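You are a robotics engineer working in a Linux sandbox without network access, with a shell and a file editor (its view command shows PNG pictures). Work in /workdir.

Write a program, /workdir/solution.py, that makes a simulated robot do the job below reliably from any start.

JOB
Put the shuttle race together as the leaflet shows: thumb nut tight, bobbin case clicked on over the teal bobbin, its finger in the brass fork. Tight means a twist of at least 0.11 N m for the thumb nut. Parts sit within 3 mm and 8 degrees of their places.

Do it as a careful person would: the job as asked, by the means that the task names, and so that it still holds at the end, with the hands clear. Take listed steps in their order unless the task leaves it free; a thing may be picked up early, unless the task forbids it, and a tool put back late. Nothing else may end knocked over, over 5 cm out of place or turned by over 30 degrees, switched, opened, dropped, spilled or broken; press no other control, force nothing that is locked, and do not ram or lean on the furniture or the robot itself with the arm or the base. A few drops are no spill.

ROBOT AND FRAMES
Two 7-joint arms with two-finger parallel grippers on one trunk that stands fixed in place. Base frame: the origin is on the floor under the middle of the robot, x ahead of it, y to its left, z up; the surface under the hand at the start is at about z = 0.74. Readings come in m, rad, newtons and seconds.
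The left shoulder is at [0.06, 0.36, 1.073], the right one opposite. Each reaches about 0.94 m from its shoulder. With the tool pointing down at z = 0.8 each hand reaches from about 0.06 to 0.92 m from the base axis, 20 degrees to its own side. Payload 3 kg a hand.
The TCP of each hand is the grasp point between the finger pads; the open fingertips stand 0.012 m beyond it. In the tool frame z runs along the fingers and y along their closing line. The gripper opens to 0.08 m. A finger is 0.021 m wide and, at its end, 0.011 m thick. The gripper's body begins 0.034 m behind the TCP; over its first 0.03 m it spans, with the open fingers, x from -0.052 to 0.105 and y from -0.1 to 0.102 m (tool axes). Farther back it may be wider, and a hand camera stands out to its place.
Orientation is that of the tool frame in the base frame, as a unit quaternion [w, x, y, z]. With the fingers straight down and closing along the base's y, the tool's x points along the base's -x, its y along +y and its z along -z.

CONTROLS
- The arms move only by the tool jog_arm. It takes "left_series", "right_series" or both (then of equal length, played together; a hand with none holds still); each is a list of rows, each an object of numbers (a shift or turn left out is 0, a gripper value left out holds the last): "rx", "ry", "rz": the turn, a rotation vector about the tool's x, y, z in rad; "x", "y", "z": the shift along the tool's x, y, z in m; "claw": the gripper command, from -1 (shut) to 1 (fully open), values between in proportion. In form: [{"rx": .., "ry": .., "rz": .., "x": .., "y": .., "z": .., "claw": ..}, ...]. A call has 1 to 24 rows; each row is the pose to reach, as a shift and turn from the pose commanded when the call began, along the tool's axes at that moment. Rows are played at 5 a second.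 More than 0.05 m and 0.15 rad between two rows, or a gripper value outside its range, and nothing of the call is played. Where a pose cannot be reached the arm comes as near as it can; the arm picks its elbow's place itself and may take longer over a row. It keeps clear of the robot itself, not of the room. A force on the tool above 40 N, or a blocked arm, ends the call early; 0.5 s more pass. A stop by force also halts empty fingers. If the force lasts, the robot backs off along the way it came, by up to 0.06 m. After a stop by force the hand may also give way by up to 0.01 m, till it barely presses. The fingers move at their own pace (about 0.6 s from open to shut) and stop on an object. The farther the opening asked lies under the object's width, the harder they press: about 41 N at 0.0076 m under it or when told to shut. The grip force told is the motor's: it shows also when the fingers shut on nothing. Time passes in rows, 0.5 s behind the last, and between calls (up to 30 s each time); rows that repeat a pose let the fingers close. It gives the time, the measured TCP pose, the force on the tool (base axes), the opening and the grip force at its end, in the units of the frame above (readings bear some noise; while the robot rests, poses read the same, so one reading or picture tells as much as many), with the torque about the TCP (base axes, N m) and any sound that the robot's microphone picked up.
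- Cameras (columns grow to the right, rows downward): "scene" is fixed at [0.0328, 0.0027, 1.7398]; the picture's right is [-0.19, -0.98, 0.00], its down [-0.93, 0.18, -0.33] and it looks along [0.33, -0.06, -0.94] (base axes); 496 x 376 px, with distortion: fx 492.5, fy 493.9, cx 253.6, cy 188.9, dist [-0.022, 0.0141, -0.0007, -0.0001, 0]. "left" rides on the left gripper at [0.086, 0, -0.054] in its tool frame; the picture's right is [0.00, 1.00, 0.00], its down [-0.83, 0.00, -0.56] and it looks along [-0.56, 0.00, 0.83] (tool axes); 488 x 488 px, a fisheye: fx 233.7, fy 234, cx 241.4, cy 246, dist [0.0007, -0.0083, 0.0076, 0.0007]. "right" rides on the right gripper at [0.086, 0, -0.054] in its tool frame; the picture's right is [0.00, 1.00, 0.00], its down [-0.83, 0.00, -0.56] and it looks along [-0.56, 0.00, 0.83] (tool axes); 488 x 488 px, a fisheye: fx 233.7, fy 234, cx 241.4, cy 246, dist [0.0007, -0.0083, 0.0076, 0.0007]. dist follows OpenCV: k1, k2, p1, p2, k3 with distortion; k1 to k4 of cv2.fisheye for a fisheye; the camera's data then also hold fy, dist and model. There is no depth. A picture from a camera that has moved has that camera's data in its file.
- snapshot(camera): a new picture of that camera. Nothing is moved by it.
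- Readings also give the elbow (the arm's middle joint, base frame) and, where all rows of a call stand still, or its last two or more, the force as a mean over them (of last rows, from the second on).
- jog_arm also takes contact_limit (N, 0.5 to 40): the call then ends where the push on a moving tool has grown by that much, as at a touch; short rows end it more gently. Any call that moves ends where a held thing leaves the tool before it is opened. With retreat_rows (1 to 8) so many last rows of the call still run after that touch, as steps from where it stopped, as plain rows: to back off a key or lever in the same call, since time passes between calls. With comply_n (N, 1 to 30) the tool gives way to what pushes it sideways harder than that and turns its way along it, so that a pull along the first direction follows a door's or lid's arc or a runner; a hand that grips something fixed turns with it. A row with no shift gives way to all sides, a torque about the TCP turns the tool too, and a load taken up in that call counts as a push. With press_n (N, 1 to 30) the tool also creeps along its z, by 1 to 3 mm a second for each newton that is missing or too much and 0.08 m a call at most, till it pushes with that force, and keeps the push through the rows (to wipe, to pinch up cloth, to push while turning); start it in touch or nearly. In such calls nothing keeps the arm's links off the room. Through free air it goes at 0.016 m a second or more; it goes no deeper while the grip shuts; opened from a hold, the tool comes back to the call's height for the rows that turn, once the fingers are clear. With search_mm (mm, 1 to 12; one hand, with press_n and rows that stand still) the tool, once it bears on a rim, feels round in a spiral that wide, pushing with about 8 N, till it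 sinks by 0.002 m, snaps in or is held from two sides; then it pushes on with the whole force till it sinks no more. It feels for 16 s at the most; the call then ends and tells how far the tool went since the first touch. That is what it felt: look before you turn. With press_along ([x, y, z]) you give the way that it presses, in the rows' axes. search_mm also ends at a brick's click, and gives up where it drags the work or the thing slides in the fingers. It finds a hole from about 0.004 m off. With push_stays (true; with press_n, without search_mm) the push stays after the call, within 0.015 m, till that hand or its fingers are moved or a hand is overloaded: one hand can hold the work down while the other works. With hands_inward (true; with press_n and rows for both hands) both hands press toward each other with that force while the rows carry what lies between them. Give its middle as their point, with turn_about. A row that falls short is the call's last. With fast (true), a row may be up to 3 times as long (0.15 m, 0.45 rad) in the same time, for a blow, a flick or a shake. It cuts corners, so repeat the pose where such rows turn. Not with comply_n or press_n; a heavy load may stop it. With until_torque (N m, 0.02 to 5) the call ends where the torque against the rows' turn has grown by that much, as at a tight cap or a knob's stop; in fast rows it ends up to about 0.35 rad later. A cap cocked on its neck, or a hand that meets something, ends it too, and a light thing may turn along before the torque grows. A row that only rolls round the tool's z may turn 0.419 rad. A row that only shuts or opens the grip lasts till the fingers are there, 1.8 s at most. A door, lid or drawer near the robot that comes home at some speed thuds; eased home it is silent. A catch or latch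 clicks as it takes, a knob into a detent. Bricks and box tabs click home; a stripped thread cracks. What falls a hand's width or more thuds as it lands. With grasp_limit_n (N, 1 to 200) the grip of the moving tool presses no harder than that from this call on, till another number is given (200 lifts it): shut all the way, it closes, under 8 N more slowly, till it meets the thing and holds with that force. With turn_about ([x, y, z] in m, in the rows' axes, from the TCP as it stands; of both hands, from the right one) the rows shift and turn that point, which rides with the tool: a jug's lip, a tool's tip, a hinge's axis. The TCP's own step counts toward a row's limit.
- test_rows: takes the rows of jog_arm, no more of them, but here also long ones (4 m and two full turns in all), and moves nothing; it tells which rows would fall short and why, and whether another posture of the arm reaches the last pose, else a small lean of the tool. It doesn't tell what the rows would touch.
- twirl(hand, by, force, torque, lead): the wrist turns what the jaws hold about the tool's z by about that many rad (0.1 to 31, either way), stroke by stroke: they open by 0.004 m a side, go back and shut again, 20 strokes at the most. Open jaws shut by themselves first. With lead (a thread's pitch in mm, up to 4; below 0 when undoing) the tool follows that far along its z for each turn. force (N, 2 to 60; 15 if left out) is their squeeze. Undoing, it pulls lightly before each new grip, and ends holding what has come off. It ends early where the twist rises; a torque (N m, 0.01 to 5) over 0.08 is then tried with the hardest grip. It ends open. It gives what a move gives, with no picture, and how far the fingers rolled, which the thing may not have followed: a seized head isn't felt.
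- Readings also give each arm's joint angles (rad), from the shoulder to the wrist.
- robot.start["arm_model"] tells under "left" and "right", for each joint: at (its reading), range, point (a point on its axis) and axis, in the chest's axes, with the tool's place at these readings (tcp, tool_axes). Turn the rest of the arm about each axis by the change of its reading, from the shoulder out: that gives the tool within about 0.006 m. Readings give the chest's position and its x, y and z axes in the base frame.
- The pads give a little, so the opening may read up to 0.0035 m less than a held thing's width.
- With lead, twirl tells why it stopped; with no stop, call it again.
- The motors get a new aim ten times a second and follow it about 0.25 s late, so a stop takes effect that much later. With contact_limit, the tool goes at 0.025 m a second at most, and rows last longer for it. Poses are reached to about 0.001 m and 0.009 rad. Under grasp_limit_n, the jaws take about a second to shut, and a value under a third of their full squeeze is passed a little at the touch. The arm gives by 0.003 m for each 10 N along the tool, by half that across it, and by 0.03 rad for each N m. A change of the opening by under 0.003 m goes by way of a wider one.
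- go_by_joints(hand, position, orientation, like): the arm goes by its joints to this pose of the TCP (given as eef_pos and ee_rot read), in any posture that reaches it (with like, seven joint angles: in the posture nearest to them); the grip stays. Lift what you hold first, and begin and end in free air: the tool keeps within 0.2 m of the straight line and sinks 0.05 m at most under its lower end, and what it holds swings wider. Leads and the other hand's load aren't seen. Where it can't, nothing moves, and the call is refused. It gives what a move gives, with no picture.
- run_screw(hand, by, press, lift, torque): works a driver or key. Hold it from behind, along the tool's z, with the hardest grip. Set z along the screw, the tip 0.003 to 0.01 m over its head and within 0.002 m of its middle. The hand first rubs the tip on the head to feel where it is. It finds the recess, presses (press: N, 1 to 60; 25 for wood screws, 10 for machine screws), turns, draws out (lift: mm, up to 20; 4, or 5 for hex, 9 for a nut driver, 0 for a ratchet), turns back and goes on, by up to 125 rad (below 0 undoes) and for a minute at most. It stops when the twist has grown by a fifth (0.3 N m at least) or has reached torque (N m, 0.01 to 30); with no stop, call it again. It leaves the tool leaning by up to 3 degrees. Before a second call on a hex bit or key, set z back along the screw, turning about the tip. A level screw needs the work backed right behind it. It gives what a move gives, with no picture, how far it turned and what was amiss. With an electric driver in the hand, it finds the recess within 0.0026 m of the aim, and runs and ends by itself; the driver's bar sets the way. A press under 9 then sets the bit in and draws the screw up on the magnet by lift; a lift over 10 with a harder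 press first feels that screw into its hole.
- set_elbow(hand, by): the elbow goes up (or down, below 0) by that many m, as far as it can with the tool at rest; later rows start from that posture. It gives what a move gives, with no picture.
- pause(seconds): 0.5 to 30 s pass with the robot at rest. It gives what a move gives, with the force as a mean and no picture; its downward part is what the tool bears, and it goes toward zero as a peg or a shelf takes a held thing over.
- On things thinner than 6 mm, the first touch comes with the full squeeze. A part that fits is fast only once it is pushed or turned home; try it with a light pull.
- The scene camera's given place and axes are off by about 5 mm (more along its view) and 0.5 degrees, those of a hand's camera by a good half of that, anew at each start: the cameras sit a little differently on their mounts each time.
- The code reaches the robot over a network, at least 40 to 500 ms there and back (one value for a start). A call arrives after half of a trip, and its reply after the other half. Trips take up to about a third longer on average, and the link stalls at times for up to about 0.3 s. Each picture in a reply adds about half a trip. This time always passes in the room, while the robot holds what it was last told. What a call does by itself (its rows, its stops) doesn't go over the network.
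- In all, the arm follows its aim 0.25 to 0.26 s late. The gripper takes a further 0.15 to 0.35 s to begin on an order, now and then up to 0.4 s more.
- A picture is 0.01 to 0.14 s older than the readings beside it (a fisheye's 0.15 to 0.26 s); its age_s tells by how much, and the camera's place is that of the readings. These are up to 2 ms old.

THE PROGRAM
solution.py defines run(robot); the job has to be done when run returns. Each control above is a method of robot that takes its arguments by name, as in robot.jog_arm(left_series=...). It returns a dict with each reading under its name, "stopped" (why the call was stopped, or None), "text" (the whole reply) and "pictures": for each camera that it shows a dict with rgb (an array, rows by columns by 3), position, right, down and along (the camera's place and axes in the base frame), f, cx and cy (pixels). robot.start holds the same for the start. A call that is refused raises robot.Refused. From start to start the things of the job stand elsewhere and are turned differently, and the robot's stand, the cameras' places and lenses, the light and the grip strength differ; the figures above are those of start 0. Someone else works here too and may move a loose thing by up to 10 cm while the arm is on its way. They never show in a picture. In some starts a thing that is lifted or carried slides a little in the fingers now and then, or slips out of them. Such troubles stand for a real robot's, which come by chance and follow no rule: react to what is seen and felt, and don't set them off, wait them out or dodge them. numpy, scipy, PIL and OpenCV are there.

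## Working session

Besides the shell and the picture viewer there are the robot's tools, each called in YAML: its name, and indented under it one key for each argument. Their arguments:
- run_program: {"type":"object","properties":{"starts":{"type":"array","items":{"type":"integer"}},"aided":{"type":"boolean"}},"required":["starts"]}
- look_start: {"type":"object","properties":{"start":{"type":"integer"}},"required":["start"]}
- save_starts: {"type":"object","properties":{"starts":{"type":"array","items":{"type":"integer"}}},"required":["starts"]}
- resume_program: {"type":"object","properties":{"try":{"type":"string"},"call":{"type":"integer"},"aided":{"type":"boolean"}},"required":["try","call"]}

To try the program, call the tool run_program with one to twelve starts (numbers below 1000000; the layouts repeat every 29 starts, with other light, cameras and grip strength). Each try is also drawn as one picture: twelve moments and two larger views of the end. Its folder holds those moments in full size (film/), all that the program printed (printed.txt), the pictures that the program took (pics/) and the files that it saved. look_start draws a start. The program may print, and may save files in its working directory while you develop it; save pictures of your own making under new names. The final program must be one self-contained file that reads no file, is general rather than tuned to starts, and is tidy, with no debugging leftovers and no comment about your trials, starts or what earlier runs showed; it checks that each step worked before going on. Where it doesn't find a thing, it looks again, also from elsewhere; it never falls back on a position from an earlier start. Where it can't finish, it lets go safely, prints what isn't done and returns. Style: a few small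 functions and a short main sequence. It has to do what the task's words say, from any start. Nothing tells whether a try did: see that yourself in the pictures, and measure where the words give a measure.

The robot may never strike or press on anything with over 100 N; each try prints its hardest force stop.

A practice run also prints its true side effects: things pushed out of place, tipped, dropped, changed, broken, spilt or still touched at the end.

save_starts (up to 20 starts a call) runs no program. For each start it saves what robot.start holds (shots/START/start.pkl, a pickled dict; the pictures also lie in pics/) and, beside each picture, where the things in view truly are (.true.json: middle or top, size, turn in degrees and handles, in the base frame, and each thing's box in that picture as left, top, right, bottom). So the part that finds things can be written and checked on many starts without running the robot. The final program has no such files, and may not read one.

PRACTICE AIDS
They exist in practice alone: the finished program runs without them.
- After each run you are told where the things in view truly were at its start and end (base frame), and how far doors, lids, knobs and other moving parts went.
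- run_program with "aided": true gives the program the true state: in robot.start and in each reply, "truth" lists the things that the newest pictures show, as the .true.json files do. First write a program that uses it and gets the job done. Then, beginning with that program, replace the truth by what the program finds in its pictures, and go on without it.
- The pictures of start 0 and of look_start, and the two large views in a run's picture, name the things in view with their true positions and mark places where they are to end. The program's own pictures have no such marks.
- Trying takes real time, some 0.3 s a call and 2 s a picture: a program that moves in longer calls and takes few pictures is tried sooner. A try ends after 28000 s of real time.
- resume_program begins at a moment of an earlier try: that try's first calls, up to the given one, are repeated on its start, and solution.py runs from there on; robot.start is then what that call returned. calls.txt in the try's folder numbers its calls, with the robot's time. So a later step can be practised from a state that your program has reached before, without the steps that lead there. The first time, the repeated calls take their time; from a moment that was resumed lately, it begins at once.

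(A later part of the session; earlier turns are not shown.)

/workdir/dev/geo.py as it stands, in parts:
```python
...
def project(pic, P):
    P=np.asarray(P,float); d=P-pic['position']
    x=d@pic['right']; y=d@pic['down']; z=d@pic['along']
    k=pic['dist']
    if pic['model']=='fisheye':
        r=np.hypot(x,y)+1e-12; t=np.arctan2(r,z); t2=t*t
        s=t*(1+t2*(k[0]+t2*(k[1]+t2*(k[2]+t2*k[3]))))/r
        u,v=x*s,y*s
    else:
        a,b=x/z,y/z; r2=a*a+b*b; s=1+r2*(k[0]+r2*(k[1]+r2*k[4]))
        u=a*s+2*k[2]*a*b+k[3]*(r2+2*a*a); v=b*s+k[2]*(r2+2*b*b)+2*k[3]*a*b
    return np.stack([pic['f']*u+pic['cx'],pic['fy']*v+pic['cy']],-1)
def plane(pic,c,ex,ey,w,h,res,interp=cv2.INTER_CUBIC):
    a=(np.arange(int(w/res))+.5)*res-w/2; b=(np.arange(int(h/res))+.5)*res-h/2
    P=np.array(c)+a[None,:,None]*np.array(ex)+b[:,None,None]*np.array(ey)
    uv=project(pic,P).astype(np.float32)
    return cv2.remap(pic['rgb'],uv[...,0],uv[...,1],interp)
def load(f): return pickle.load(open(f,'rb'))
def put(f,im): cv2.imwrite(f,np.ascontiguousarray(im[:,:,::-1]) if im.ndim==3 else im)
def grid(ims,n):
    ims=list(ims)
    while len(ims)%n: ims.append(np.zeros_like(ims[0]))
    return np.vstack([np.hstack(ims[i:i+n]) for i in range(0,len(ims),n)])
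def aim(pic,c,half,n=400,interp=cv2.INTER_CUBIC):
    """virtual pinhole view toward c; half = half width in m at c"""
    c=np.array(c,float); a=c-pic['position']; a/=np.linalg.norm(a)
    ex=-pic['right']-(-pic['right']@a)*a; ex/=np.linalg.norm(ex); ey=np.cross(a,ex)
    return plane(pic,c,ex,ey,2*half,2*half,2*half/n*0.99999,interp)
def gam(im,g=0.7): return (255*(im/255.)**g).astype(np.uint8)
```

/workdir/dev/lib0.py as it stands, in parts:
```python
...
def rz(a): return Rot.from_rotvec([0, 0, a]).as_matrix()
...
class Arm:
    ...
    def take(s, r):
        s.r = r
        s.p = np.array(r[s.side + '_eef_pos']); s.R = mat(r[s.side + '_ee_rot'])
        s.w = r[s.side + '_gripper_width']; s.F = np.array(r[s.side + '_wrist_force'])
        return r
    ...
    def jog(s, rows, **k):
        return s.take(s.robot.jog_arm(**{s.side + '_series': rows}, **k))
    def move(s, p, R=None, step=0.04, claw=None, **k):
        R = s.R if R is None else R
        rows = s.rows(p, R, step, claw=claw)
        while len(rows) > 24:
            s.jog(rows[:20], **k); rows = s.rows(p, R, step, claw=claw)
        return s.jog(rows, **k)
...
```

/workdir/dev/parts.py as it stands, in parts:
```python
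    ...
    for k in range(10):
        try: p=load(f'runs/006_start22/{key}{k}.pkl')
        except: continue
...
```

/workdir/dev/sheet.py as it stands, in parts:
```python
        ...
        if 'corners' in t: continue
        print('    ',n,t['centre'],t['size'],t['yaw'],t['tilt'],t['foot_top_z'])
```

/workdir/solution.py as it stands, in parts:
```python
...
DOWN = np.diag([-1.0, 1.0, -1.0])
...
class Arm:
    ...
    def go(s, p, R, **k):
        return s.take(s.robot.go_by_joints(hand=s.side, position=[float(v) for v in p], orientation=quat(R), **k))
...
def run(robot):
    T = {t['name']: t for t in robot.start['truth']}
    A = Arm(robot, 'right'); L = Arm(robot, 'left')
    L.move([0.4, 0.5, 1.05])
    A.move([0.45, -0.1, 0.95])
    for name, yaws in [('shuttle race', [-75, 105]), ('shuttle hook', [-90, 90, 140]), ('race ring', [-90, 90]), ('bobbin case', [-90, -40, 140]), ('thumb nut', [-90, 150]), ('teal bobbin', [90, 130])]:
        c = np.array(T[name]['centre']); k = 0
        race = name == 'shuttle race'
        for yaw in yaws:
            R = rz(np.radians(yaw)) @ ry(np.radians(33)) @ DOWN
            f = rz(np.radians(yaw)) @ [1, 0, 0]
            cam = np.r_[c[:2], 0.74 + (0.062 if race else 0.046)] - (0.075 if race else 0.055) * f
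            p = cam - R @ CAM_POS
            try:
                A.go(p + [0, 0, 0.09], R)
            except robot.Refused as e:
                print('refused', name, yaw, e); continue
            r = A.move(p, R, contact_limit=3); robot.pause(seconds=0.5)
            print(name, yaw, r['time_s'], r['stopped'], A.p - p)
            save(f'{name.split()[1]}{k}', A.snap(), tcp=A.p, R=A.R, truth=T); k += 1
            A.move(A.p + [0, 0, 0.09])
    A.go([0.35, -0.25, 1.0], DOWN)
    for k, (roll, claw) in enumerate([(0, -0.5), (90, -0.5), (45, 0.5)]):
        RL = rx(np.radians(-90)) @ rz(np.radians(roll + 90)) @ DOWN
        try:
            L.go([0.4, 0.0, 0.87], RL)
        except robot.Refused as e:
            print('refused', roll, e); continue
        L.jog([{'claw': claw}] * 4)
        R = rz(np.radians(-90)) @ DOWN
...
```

```bash
cd /workdir; sed -i 's/ry(np.radians(33))/ry(np.radians(-33))/; s/r\[.stopped.\], A.p - p)/str(r["stopped"])[:30], (A.p - p).round(4))/' solution.py; python3 - <<'E'
s=open('solution.py').read()
s=s[:s.index("    A.go([0.35, -0.25, 1.0], DOWN)")]
s=s.replace("('shuttle hook', [-90, 90, 140])","('shuttle hook', [-90, 100, -130])")
open('solution.py','w').write(s)
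import sys; sys.path.insert(0,'dev')
from geo import *
ims=[]
for k in range(3):
    try:p=load(f'runs/007_start8/finger{k}.pkl')
    except: continue
    R=p['R']; print(p['w'],p['tcp'],R.round(2),p['position'])
    ex=R[:,2]; ey=np.cross([0,0,-1],ex)
    im=gam(plane(p,p['tcp'],ex,ey,0.08,0.08,0.00015),0.5).copy()
    for i in range(-4,5):
        x=int(533/2+i*0.01/0.00015); cv2.line(im,(x,0),(x,532),(255,0,0) if i else (255,255,0),1); cv2.line(im,(0,x),(532,x),(255,0,0) if i else (255,255,0),1)
    ims.append(im)
for k in range(3):
    try:p=load(f'runs/007_start8/own{k}.pkl')
    except: continue
    ims.append(gam(aim(p,p['tcp'],0.04,533),0.5))
put('view/a.png',grid(ims,3))
E
```

```text
0.02 [ 0.3999 -0.      0.8699] [[-0. -1.  0.]
 [-0.  0. -1.]
 [ 1. -0. -0.]] [0.3996 0.0018 0.9398]
0.02 [3.998e-01 1.000e-04 8.697e-01] [[ 1. -0. -0.]
 [-0. -0. -1.]
 [ 0.  1. -0.]] [0.3998 0.0016 0.94  ]
0.0601 [ 0.3844 -0.001   0.8478] [[ 0.99 -0.15 -0.02]
 [-0.03 -0.03 -1.  ]
 [ 0.15  0.99 -0.03]] [0.4005 0.0014 0.94  ]
```

run_program:
  starts: [8]
  aided: true

```text
start 8: the program ran to its end; ended at 193 s after 72 calls; force stops 0; side effects: none; picture: runs/008_start8/film.png
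truly, at the start (base frame, m): shuttle race middle [0.479, 0.08, 0.761], turned 104.0 degrees; shuttle hook middle [0.543, -0.03, 0.749], turned -175.0 degrees; teal bobbin middle [0.369, 0.131, 0.746], turned -142.0 degrees; race ring middle [0.308, -0.036, 0.746], turned 100.0 degrees; thumb nut middle [0.48, -0.366, 0.748], turned 73.0 degrees; bobbin case middle [0.29, -0.272, 0.749], turned 49.0 degrees; shuttle parts tray middle [0.425, -0.21, 0.747], turned -90.0 degrees; green long-sleeved top middle [0.653, -0.453, 0.769]; leaflet middle [0.709, -0.073, 0.873], turned -91.0 degrees; yellow t-shirt middle [0.656, 0.349, 0.777]
truly, at the end (base frame, m): shuttle race middle [0.479, 0.08, 0.761], turned 104.0 degrees; shuttle hook middle [0.543, -0.03, 0.749], turned -175.0 degrees; teal bobbin middle [0.369, 0.131, 0.746], turned -142.0 degrees; race ring middle [0.308, -0.036, 0.746], turned 100.0 degrees; thumb nut middle [0.48, -0.366, 0.748], turned 73.0 degrees; bobbin case middle [0.29, -0.272, 0.749], turned 49.0 degrees; yellow t-shirt middle [0.656, 0.349, 0.777]; shuttle parts tray middle [0.425, -0.21, 0.747], turned -90.0 degrees; leaflet middle [0.709, -0.073, 0.873], turned -91.0 degrees
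shuttle race -75 17.1 None [ 0.002  -0.0003 -0.0002]
shuttle race 105 28.9 None [-0.0007 -0.0004 -0.0001]
shuttle hook -90 40.8 None [ 0.     -0.0001 -0.0007]
shuttle hook 100 52.2 None [-0.0007  0.0002  0.0001]
shuttle hook -130 63.1 None [-0.0008  0.0007 -0.0005]
race ring -90 73.6 None [-0.0004  0.0004 -0.0008]
race ring 90 85.7 None [-0.0001 -0.0003  0.001 ]
bobbin case -90 97.5 None [ 0.0004  0.0005 -0.0005]
bobbin case -40 109.3 None [-0.0003 -0.0012 -0.0001]
bobbin case 140 121.6 None [ 0.0001 -0.0004  0.001 ]
thumb nut -90 135.8 None [ 0.0001 -0.0005  0.    ]
thumb nut 150 151.1 stopped in row 1 (right hand): [-0.0009  0.0021  0.0739]
teal bobbin 90 178.6 None [-0.0001 -0.001  -0.0018]
teal bobbin 130 189.1 None [-0.0008 -0.0003 -0.0009]
```

View /workdir/view/a.png

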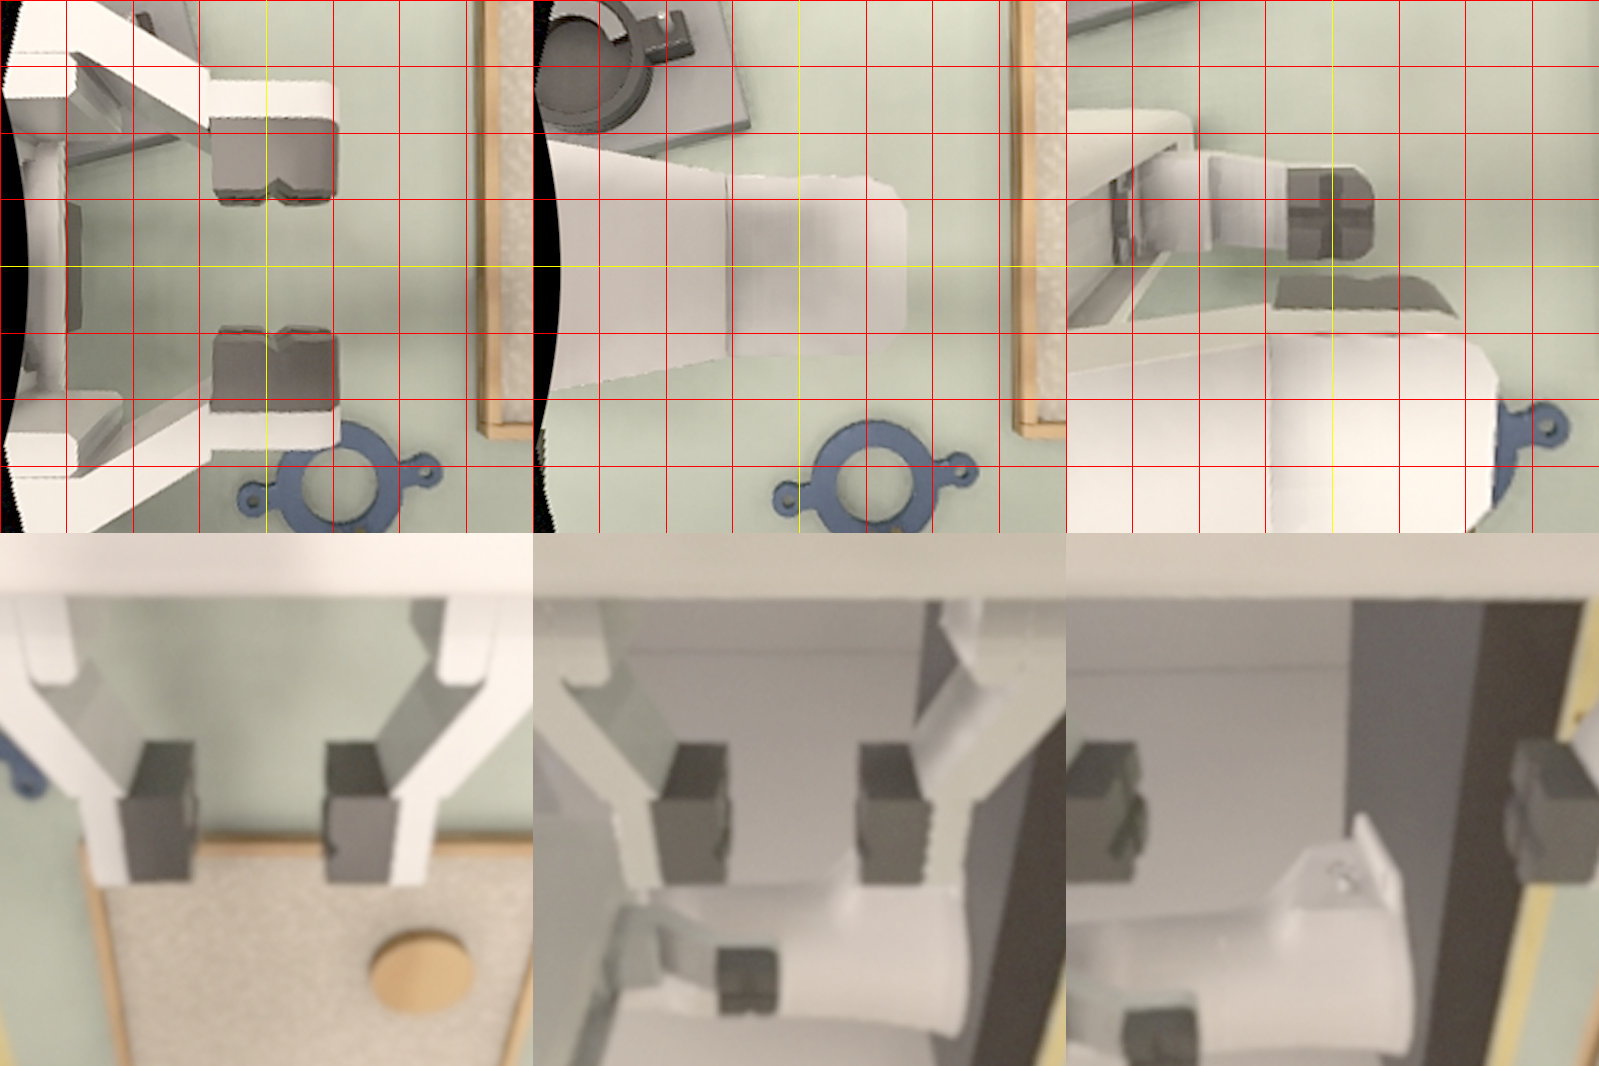

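```bash
cd /workdir; cat > dev/parts2.py <<'E'
import sys,glob; sys.path.insert(0,'dev')
from geo import *
ims=[]
for key,name,half,ks in [('hook','shuttle hook',0.025,[0,1,2]),('case','bobbin case',0.025,[0,1,2]),('nut','thumb nut',0.018,[0]),('bobbin','teal bobbin',0.018,[0]),('ring','race ring',0.045,[0]),('race','shuttle race',0.05,[0,1]),('ring','race ring',0.045,[1])]:
    for k in ks:
        p=load(f'runs/008_start8/{key}{k}.pkl')
        ims.append(gam(aim(p,p['truth'][name]['centre'],half,450)))
put(f'view/a.png',grid(ims,3))
E
python3 dev/parts2.py
```

```text
(no output)
```

View /workdir/view/a.png

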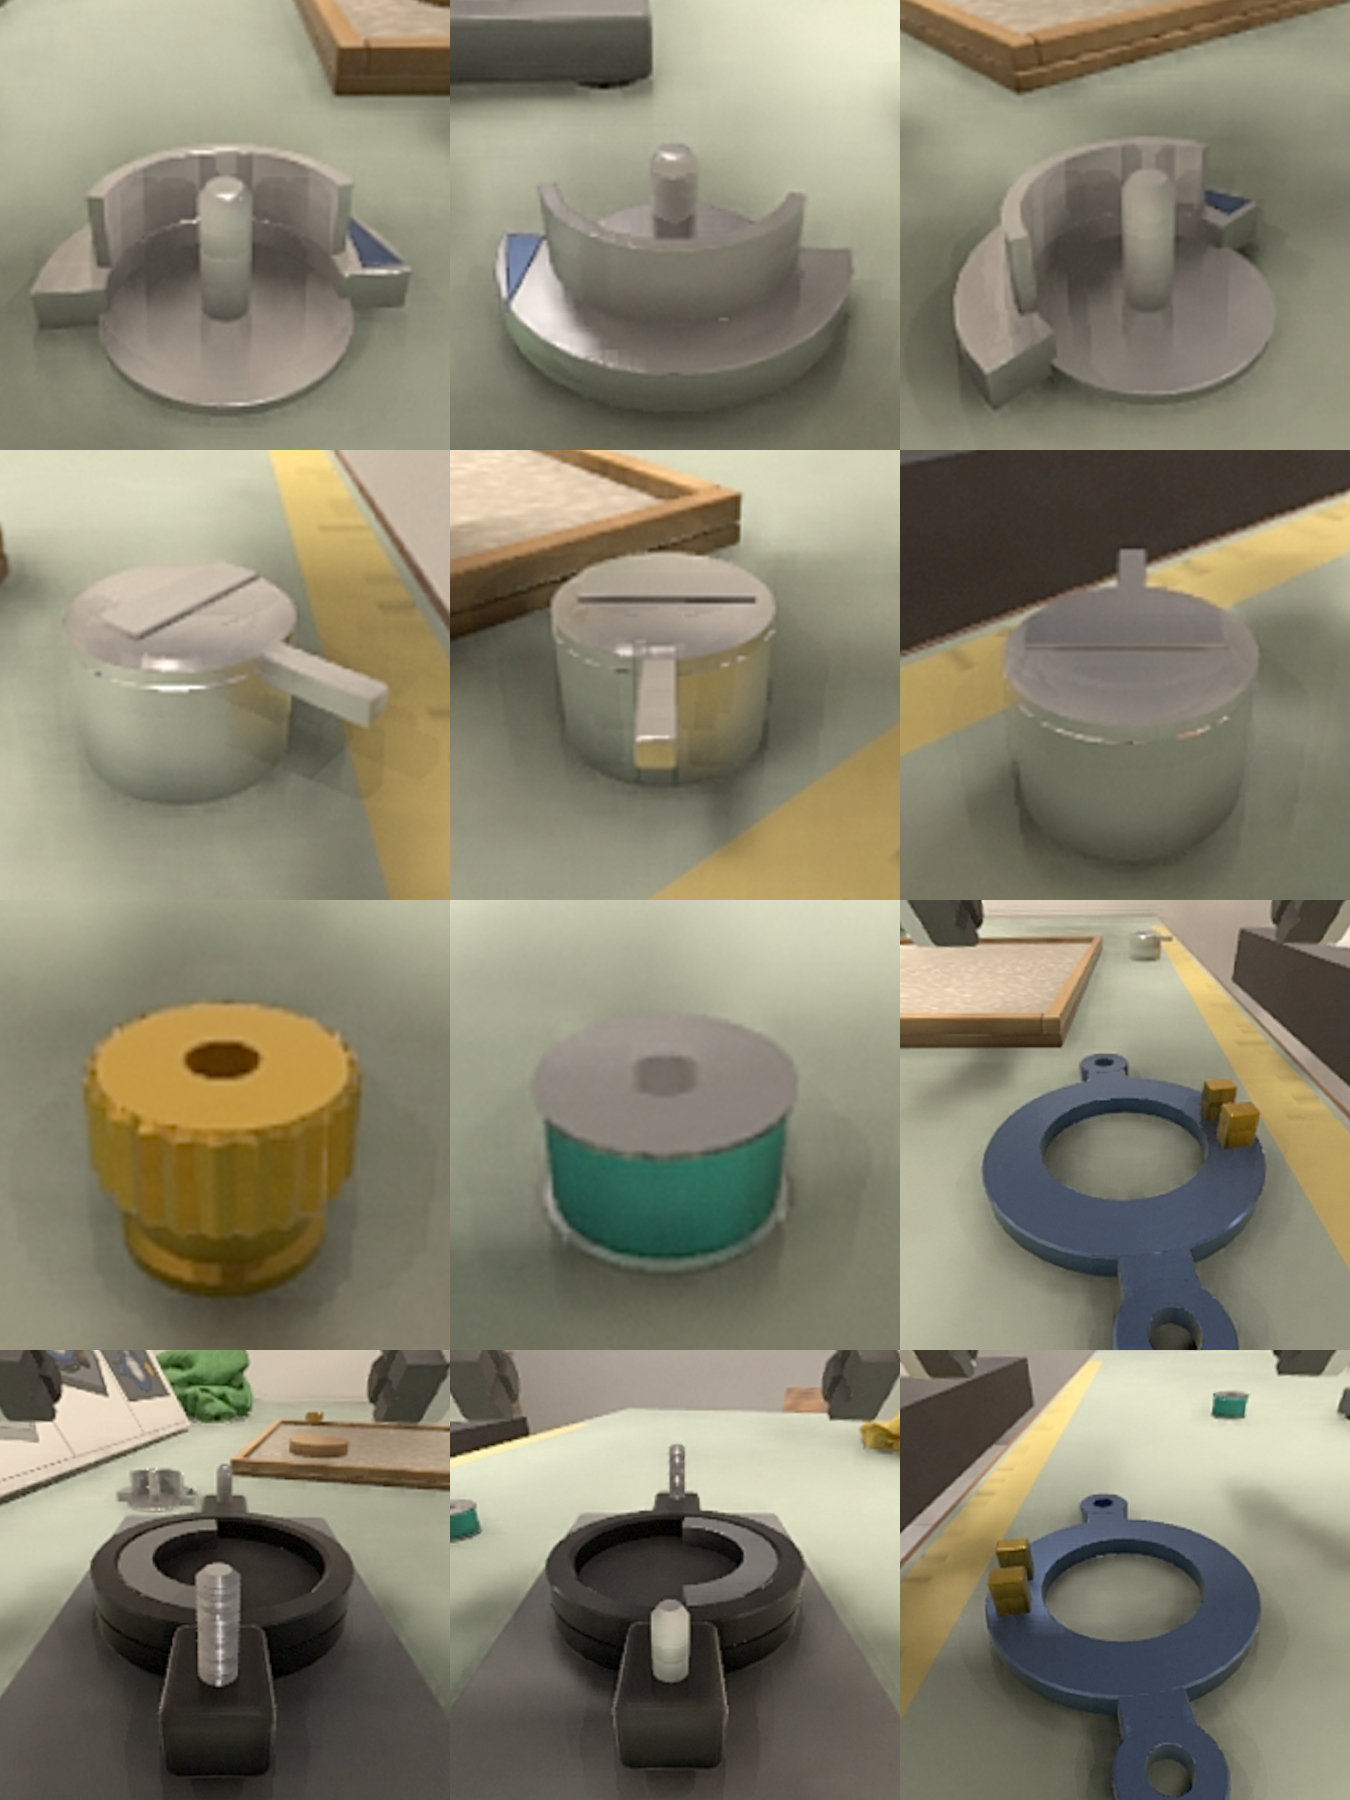

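```bash
cd /workdir; cat > dev/fit0.py <<'E'
import sys; sys.path.insert(0,'dev')
from geo import *
from lib0 import rz,ry,rx,Rot
from scipy.optimize import least_squares
from scipy import ndimage as ndi
MM=1e-3
def arc(r1,z0,z1,r0=0,a0=0,a1=360,x=0,y=0): return ('arc',x,y,r0,r1,np.radians(a0),np.radians(a1),z0,z1)
def box(x0,x1,y0,y1,z0,z1): return ('box',x0,x1,y0,y1,z0,z1)
def inside(solids,P):
    x,y,z=P[...,0],P[...,1],P[...,2]; hit=np.zeros(x.shape,bool)
    for s in solids:
        h=(z>s[-2])&(z<s[-1])
        if s[0]=='box': h&=(x>s[1])&(x<s[2])&(y>s[3])&(y<s[4])
        else:
            r=np.hypot(x-s[1],y-s[2]); h&=(r>=s[3])&(r<s[4])
            if s[6]-s[5]<6.28: h&=(np.arctan2(y-s[2],x-s[1])-s[5])%(2*np.pi)<s[6]-s[5]
        hit|=h
    return hit
def edges(solids,nom,eye):
    P,T=[],[]
    def line(a,b,L):
        a,b=np.array(a,float),np.array(b,float); n=max(2,int(L/0.8)); t=(np.arange(n)+.5)[:,None]/n
        P.append(a+(b-a)*t); T.append(np.tile((b-a)/np.linalg.norm(b-a),(n,1)))
    for s,q in zip(solids,nom):
        z0,z1=s[-2:]; H=q[-1]-q[-2]; cs=[]
        if s[0]=='box':
            cs=[(s[1],s[3]),(s[2],s[3]),(s[2],s[4]),(s[1],s[4])]; Ls=[q[2]-q[1],q[4]-q[3]]*2
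            for z in (z0,z1):
                for i in range(4): line([*cs[i],z],[*cs[(i+1)%4],z],Ls[i])
        else:
            _,x,y,r0,r1,a0,a1,_,_=s
            pol=lambda r,a:(x+r*np.cos(a),y+r*np.sin(a))
            for z in (z0,z1):
                for r,rq in ((r0,q[3]),(r1,q[4])):
                    if rq==0: continue
                    n=max(16,int(rq*(q[6]-q[5])/0.8)); a=a0+(a1-a0)*(np.arange(n)+.5)/n
                    P.append(np.c_[(*pol(r,a),np.full(n,z))]); T.append(np.c_[-np.sin(a),np.cos(a),0*a])
                if q[6]-q[5]<6.28:
                    for a in (a0,a1): line([*pol(r0,a),z],[*pol(r1,a),z],q[4]-q[3])
            if q[6]-q[5]<6.28: cs=[pol(r,a) for r in (r0,r1) for a in (a0,a1)]
        for c in cs: line([*c,z0],[*c,z1],H)
    n0=sum(map(len,P)); ok=[]
    for s,q in zip(solids,nom):
        if s[0]=='arc':
            _,x,y,r0,r1,a0,a1,z0,z1=s
            b=np.arctan2(eye[1]-y,eye[0]-x); d=np.hypot(eye[1]-y,eye[0]-x)
            for sg in (-1,1):
                a=b+sg*np.arccos(min(r1/max(d,1e-6),1)); c=(x+r1*np.cos(a),y+r1*np.sin(a))
                line([*c,z0],[*c,z1],q[-1]-q[-2]); ok+= [d>r1+15 and (a-a0)%(2*np.pi)<a1-a0]*len(P[-1])
    return np.vstack(P),np.vstack(T),n0,np.array(ok,bool)
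def visible(solids,P,T,n0,ok,eye):
    u=np.cross(T,[0.0,0,1]); vert=np.linalg.norm(u,axis=1)<.5
    u[vert]=[1,0,0]; v=np.cross(T,u)
    a=np.arange(12)*np.pi/6+0.26
    occ=inside(solids,P[:,None]+0.25*(np.cos(a)[None,:,None]*u[:,None]+np.sin(a)[None,:,None]*v[:,None])).sum(1)
    keep=(occ<5)|((occ>7)&(occ<11)); keep[n0:]=ok&(occ[n0:]<8)
    d=eye-P; d/=np.linalg.norm(d,axis=1)[:,None]
    t=np.r_[np.arange(0.3,6,0.4),np.arange(6,60,0.8)]
    sh=[s[:-2]+(s[-2]+.02,s[-1]-.02) for s in solids]
    blocked=inside(sh,P[:,None]+d[:,None]*t[None,:,None]+0).any(1)
    blocked[n0:]=inside(sh,P[n0:,None]+d[n0:,None]*t[None,6:,None]).any(1)
    return keep&~blocked
def mount(pic,c):
    A=np.c_[pic['right'],pic['down'],pic['along']]
    B=A@Rot.from_rotvec(np.array(c[3:6])*0.01).as_matrix()
    q=dict(pic,position=pic['position']+A@np.array(c[:3])*MM,right=B[:,0],down=B[:,1],along=B[:,2])
    if len(c)>6: q['f']=pic['f']*(1+c[6]*0.01); q['fy']=pic['fy']*(1+c[6]*0.01)
    return q
def search(img,uv,n,reach):
    t=np.arange(-reach-1,reach+1.01,0.25)
    xy=(uv[:,None]+t[None,:,None]*n[:,None])
    prof=np.stack([ndi.map_coordinates(img[...,c],[xy[...,1],xy[...,0]],order=3,prefilter=False) for c in range(3)],-1)
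    g=np.linalg.norm(prof[:,4:]-prof[:,:-4],axis=-1); t=t[2:-2]
    peak=np.zeros(g.shape,bool); peak[:,1:-1]=(g[:,1:-1]>g[:,:-2])&(g[:,1:-1]>=g[:,2:])
    sc=np.where(peak,g/(g+15)*np.exp(-0.5*(t/(0.7*reach))**2),0)
    i=np.clip(sc.argmax(1),1,len(t)-2); r=np.arange(len(i))
    a,b,c=g[r,i-1],g[r,i],g[r,i+1]
    off=t[i]+0.25*np.clip(0.5*(a-c)/np.minimum(a-2*b+c,-1e-6),-1,1)
    return off,np.where(sc.max(1)>0,b**2/(b**2+64),0)
def draw(pic,solids,R,t,half,n=450):
    eye=R.T@(pic['position']-t)/MM
    P,T,n0,ok=edges(solids,solids,eye); P=P[visible(solids,P,T,n0,ok,eye)]
    c=t+R@(P.min(0)+P.max(0))/2*MM
    im=gam(aim(pic,c,half,n)).copy()
    a=c-pic['position']; D=np.linalg.norm(a); a/=D
    ex=-pic['right']-(-pic['right']@a)*a; ex/=np.linalg.norm(ex); ey=np.cross(a,ex)
    W=P*MM@R.T+t-pic['position']; W=W*(D/(W@a))[:,None]
    for x,y in zip(W@ex,W@ey): cv2.circle(im,(int((x/half+1)*n/2*16-8),int((y/half+1)*n/2*16-8)),14,(255,0,0),-1,cv2.LINE_AA,4)
    return im
E
cat > dev/measure.py <<'E'
from fit0 import *
import glob,json
D=dict(
 race=dict(px=58,py=36,pz0=2,pz=14,R=26.5,Ri=21.5,top=27,floor=22,dr=14.7,dz=26.8,da0=186,da1=354,bx=42,by=6,bz=26.8,sx=37,sr=2.5,pin=34,stud=42),
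 hook=dict(dr=13.5,dz=1.5,r0=13,r1=21,a0=6,a1=174,fz=5,w0=13,w1=14.6,b0=20,b1=160,wz=14,pr=2.5,pz=16),
 ring=dict(R=26.5,Ri=16,t=4,ex=37,er=7,eh=3,nw=4.5,f0=3.2,f1=7.2,g0=18.5,g1=25,fz=11),
 case=dict(R=12.3,z=16,fw=1.6,fl=24,f0=12.5,f1=15.5,lx=9.5,ly=3,lz=17.7),
 nut=dict(R=10,h=2.5,k0=6,z=16,n=6.5,c=8,cz=1.5),
 bobbin=dict(R=10,h=2.8,t=0.6,z=11.5,r=9.3))
def make(k,d):
    class O: pass
    o=O(); o.__dict__=d
    if k=='race': return [box(-o.px,o.px,-o.py,o.py,o.pz0,o.pz),arc(o.R,o.pz,o.floor),arc(o.R,o.floor,o.top,o.Ri),arc(o.Ri,o.floor,o.dz,o.dr,o.da0,o.da1),
        box(-o.bx,-25,-o.by,o.by,o.pz,o.bz),box(25,o.bx,-o.by,o.by,o.pz,o.bz),arc(o.sr,o.bz,o.pin,x=-o.sx),arc(o.sr,o.bz,o.stud,x=o.sx)]
    if k=='hook': return [arc(o.dr,0,o.dz),arc(o.r1,0,o.fz,o.r0,o.a0,o.a1),arc(o.w1,o.fz,o.wz,o.w0,o.b0,o.b1),arc(o.pr,o.dz,o.pz)]
    if k=='ring': return [arc(o.R,0,o.t,o.Ri),arc(o.er,0,o.t,o.eh,x=o.ex),arc(o.er,0,o.t,o.eh,x=-o.ex),box(24,33,-o.nw,o.nw,0,o.t),box(-33,-24,-o.nw,o.nw,0,o.t),box(o.f0,o.f1,o.g0,o.g1,o.t,o.fz),box(-o.f1,-o.f0,o.g0,o.g1,o.t,o.fz)]
    if k=='case': return [arc(o.R,0,o.z),box(-o.fw,o.fw,10,o.fl,o.f0,o.f1),box(-o.lx,o.lx,-o.ly,o.ly,o.lz-0.8,o.lz)]
    if k=='nut': return [arc(o.R,o.k0,o.z,o.h),arc(o.n,o.cz,o.k0,2.5),arc(o.c,0,o.cz,2.5)]
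    if k=='bobbin': return [arc(o.R,o.z-o.t,o.z,o.h),arc(o.r,o.t,o.z-o.t,o.h),arc(o.R,0,o.t,o.h)]
NAME=dict(race='shuttle race',hook='shuttle hook',ring='race ring',case='bobbin case',nut='thumb nut',bobbin='teal bobbin')
OFF=dict(hook=3.75,case=5.8)
views=[];X={}
for run in ['006_start22','008_start8']:
    X['cam',run]=np.zeros(7)
    for k in D:
        for f in sorted(glob.glob(f'runs/{run}/{k}?.pkl')):
            p=load(f); t=p['truth'][NAME[k]]
            if np.linalg.norm(p['position']-t['centre'])>0.14 or f.endswith('start22/race1.pkl') or f.endswith('start8/nut1.pkl'): continue
            p['img']=np.stack([ndi.spline_filter(ndi.gaussian_filter(p['rgb'][...,c].astype(float),0.5)) for c in range(3)],-1)
            views.append((run,k,p)); yaw=np.radians(t['yaw'])
            c=np.array(t['centre'])-rz(yaw)@[0,OFF.get(k,0)*MM,0]
            X['pose',run,k]=np.array([c[0]/MM,c[1]/MM,yaw*30]); p['z']=t['foot_top_z'][0]
for k in D: X['dim',k]=np.array(list(D[k].values()),float)
X0={k:v.copy() for k,v in X.items()}
try: X.update(pickle.load(open('dev/X.pkl','rb')))
except Exception: pass
def state(v,X):
    run,k,p=v; q=X['pose',run,k]
    return mount(p,X['cam',run]),make(k,dict(zip(D[k],X['dim',k]))),rz(q[2]/30),np.array([q[0]*MM,q[1]*MM,p['z']])
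def proj(v,X,eye=None):
    pic,S,R,t=state(v,X)
    if eye is None: eye=R.T@(pic['position']-t)/MM
    P,T,n0,ok=edges(S,make(v[1],D[v[1]]),eye)
    return project(pic,P*MM@R.T+t),(P,T,n0,ok,eye,S,pic,R,t)
keys=list(X); idx={}; n=0
for k in keys: idx[k]=np.arange(n,n+len(X[k])); n+=len(X[k])
for it,(reach,free) in enumerate([(8,0),(8,0),(6,0),(6,0),(4,0),(4,1),(3,1),(3,1),(2,1),(2,1),(1.5,1),(1.5,1)][int(sys.argv[1]):]):
    H=np.zeros((n,n)); g=np.zeros(n); rep=[]
    for v in views:
        uv,(P,T,n0,ok,eye,S,pic,R,t)=proj(v,X)
        m=visible(S,P,T,n0,ok,eye)&(np.hypot(uv[:,0]-244,uv[:,1]-244)<235)
        tan=project(pic,(P+0.2*T)*MM@R.T+t)-uv; L=np.linalg.norm(tan,axis=1); m&=L>0.1
        nr=(tan/np.maximum(L,1e-9)[:,None])[:,::-1]*[1,-1]
        off,w=search(v[2]['img'],uv[m],nr[m],reach); w=w/(1+(off/(0.3*reach))**2)
        J=[];I=[]
        for key in [('cam',v[0]),('pose',v[0],v[1])]+([('dim',v[1])] if free else []):
            for i in range(len(X[key])):
                Y=dict(X); Y[key]=X[key].copy(); Y[key][i]+=0.01
                J.append(((proj(v,Y,eye)[0]-uv)*nr).sum(1)[m]/0.01); I.append(idx[key][i])
        J=np.array(J).T; H[np.ix_(I,I)]+=J.T@(J*w[:,None]); g[I]+=J.T@(w*off)
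        Jp=J[:,7:9]; rep.append((v[1],np.linalg.solve(Jp.T@(Jp*w[:,None]),Jp.T@(w*off)).round(2)))
    for k in keys:
        pw={'cam':np.array([.1,.1,.1,3,3,3,300]),'pose':1e-3,'dim':2.}[k[0]]
        H[idx[k],idx[k]]+=pw; g[idx[k]]-=pw*(X[k]-X0[k])
    d=np.linalg.solve(H,g)
    for k in keys: X[k]=X[k]+d[idx[k]]
    print(it,reach,np.abs(d).max().round(3),np.std([r[1] for r in rep],0))
pickle.dump(X,open('dev/X.pkl','wb'))
for k in keys:
    print(k,{a:round(float(b),2) for a,b in zip(D[k[1]],X[k])} if k[0]=='dim' else (X[k]-X0[k]).round(2))
ims=[]
for k in D:
    vs=[v for v in views if v[1]==k]
    for v in [vs[1 if k=='race' else 0],vs[-4],vs[-2],vs[-1]]: ims.append(draw(*state(v,X),dict(race=.06,ring=.048,nut=.016,bobbin=.016).get(k,.025),400))
put('view/a.png',grid(ims[:12],4));put('view/b.png',grid(ims[12:],4))
E
time PYTHONPATH=dev python3 dev/measure.py 0
```

```text
Traceback (most recent call last):
  File "/workdir/dev/measure.py", line 1, in <module>
    from fit0 import *
  File "/workdir/dev/fit0.py", line 2, in <module>
    from geo import *
  File "/workdir/dev/geo.py", line 1, in <module>
    import numpy as np, cv2, pickle
ModuleNotFoundError: No module named 'cv2'

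real	0m0.477s
user	0m0.321s
sys	0m0.090s
```

```bash
cd /workdir; echo $PYTHONPATH; time python3 dev/measure.py 0
```

```text
0 8 12.395 [0.42495279 0.58628065]
1 8 16.599 [0.3504609  0.53374781]
2 6 4.022 [0.18681908 0.2844577 ]
3 6 3.873 [0.14160231 0.20496085]
4 4 5.345 [0.11052589 0.13407598]
5 4 15.626 [0.10879309 0.13120693]
6 3 4.207 [0.07654567 0.08755411]
7 3 4.259 [0.06734321 0.0824448 ]
8 2 0.837 [0.05575087 0.06310387]
9 2 3.32 [0.06131516 0.06190255]
10 1.5 2.383 [0.04951598 0.05522681]
11 1.5 2.192 [0.05183943 0.05703702]
('cam', '006_start22') [ 0.27  1.   -2.59  0.25  0.7  -0.34 -0.02]
('pose', '006_start22', 'race') [-0.35 -2.1   0.16]
('pose', '006_start22', 'hook') [-0.38 -2.02  0.46]
('pose', '006_start22', 'ring') [-0.53 -2.24  0.06]
('pose', '006_start22', 'case') [-0.6  -1.94  0.17]
('pose', '006_start22', 'nut') [ 0.09 -1.92 -4.33]
('pose', '006_start22', 'bobbin') [ 0.44 -1.93 -2.95]
('cam', '008_start8') [-0.54  0.72 -0.03  0.2   0.28  0.23 -0.03]
('pose', '008_start8', 'race') [ 0.1   0.87 -0.02]
('pose', '008_start8', 'hook') [-0.06  0.19 -1.46]
('pose', '008_start8', 'ring') [-0.13  1.37 -0.22]
('pose', '008_start8', 'case') [-0.06  1.5   0.28]
('pose', '008_start8', 'nut') [-0.16  0.84 -0.6 ]
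('pose', '008_start8', 'bobbin') [-0.47  0.84 -0.7 ]
('dim', 'race') {'px': 57.92, 'py': 35.85, 'pz0': 2.61, 'pz': 14.38, 'R': 26.95, 'Ri': 21.49, 'top': 27.14, 'floor': 21.58, 'dr': 14.66, 'dz': 27.0, 'da0': 186.21, 'da1': 353.91, 'bx': 42.48, 'by': 6.59, 'bz': 27.28, 'sx': 37.08, 'sr': 2.42, 'pin': 34.3, 'stud': 41.78}
('dim', 'hook') {'dr': 13.91, 'dz': 1.24, 'r0': 13.08, 'r1': 20.98, 'a0': 3.38, 'a1': 177.39, 'fz': 4.71, 'w0': 13.07, 'w1': 14.83, 'b0': 18.0, 'b1': 161.24, 'wz': 14.3, 'pr': 2.64, 'pz': 16.39}
('dim', 'ring') {'R': 26.87, 'Ri': 16.5, 't': 4.18, 'ex': 37.07, 'er': 6.91, 'eh': 2.99, 'nw': 4.87, 'f0': 2.92, 'f1': 6.91, 'g0': 18.24, 'g1': 23.87, 'fz': 12.15}
('dim', 'case') {'R': 12.32, 'z': 16.55, 'fw': 1.51, 'fl': 23.84, 'f0': 13.38, 'f1': 16.31, 'lx': 9.47, 'ly': 2.81, 'lz': 18.38}
('dim', 'nut') {'R': 9.48, 'h': 2.78, 'k0': 5.95, 'z': 15.33, 'n': 6.71, 'c': 8.47, 'cz': 1.68}
('dim', 'bobbin') {'R': 10.25, 'h': 3.0, 't': 0.05, 'z': 10.97, 'r': 9.7}
real	1m58.520s
user	2m0.847s
sys	0m4.014s
```

View /workdir/view/a.png

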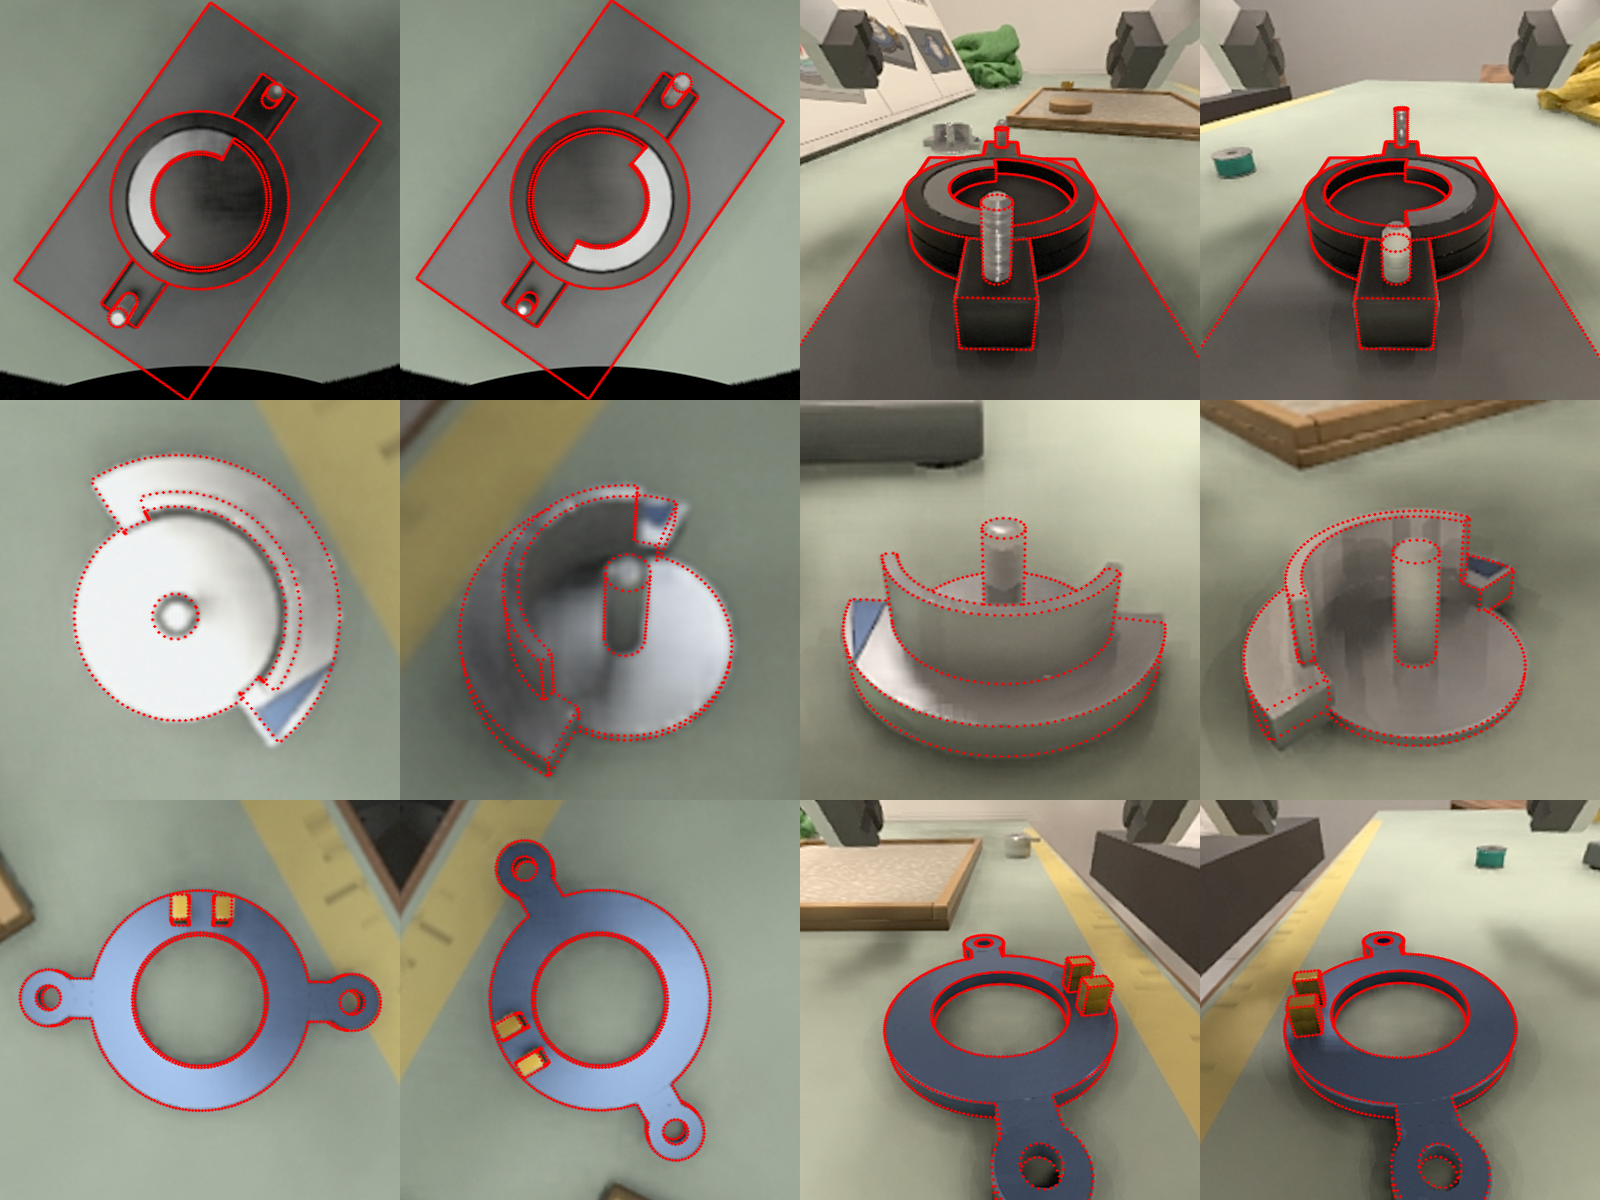

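View /workdir/view/b.png

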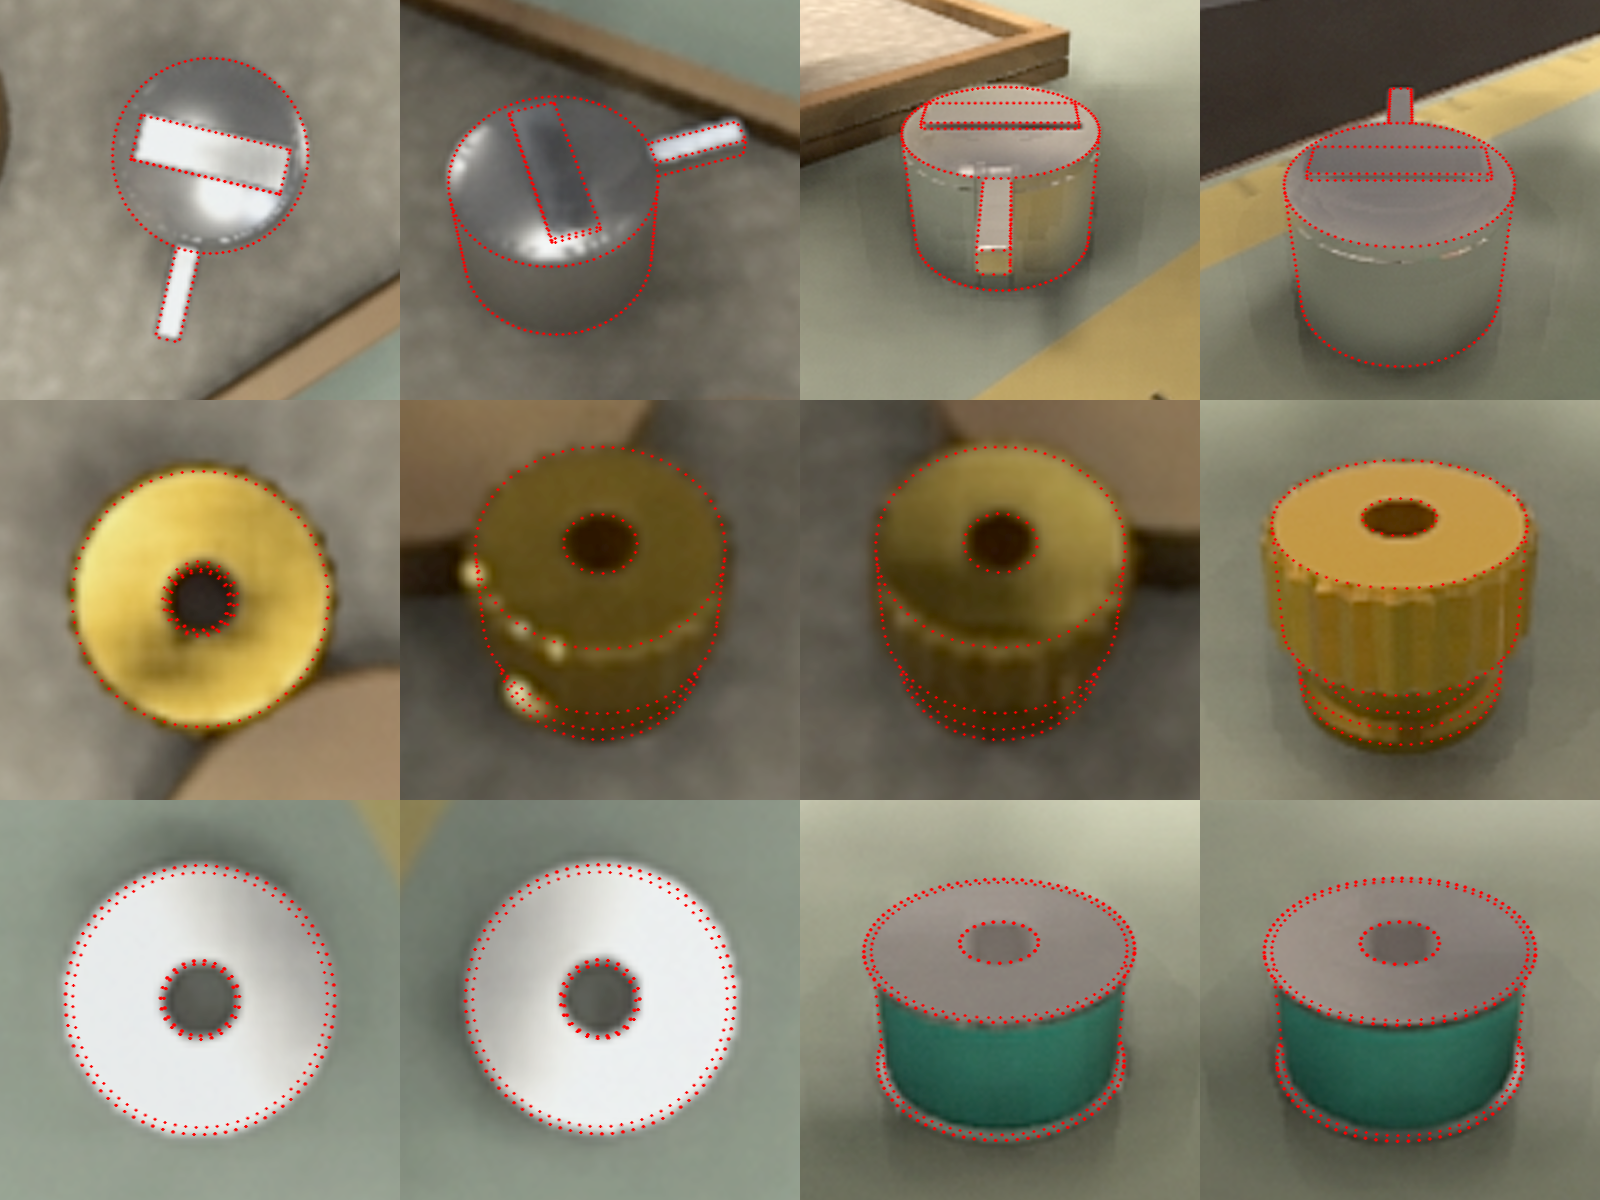

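```bash
cd /workdir; cat dev/lib0.py > solution.py; cat >> solution.py <<'E'

def run(robot):
    np.set_printoptions(precision=2, suppress=True)
    A = Arm(robot, 'right'); L = Arm(robot, 'left')
    L.move([0.4, 0.5, 1.05])
    def show(tag, p, R):
        print(tag, A.r['time_s'], (A.p - p) * 1000, np.degrees(Rot.from_matrix(A.R @ R.T).as_rotvec()), A.F, A.w, A.r['right_gripper_force'], str(A.r['stopped'])[:50])
    for p, yaw in [([0.42, -0.05, 0.85], 0.3), ([0.45, 0.25, 0.80], -1.2), ([0.28, -0.1, 0.78], 1.5)]:
        p = np.array(p); R = rz(yaw) @ DOWN
        A.move(p, R); show('moved', p, R)
        for i in range(2): A.take(robot.pause(seconds=0.5)); show('pause', p, R)
        for i in range(3):
            A.move(p, R); show('corr', p, R)
        for i in range(3):
            A.jog([{'x': 0.0002}]); show('step', p, R)
        A.jog([{'z': 0.005}, {'z': 0.01}]); show('down', p, R)
        A.jog([{'z': 0.005}, {'z': 0.01}], contact_limit=2); show('down cl', p, R)
    p = np.array([0.28, -0.1, 0.74])
    for cl in [1, 2, 4]:
        A.move(p + [0, 0, 0.025], R)
        A.move(p + [0, 0, 0.005], R, contact_limit=cl); show('touch', p, R)
        A.take(robot.pause(seconds=0.5)); show('pause', p, R)
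    A.move(p + [0, 0, 0.025], R)
    A.move(p + [0, 0, 0.005], R, step=0.001, contact_limit=2); show('touch slow', p, R)
    print(A.r['text'])
    A.move(p + [0, 0, 0.025], R)
    A.jog([{'claw': -1}]); show('shut', p, R)
    A.move(p + [0, 0, 0.005], R, step=0.001, contact_limit=2); show('touch slow', p, R)
    A.move(p + [0, 0, 0.025], R)
    A.jog([{'claw': 0}]); show('half', p, R)
    print(robot.test_rows(right_series=[{'x': 0.1}, {'x': 0.2, 'y': 0.9}]))
    print(robot.test_rows(right_series=[{'rz': 1}, {'rz': 3}]))
E
```

```text
(no output)
```

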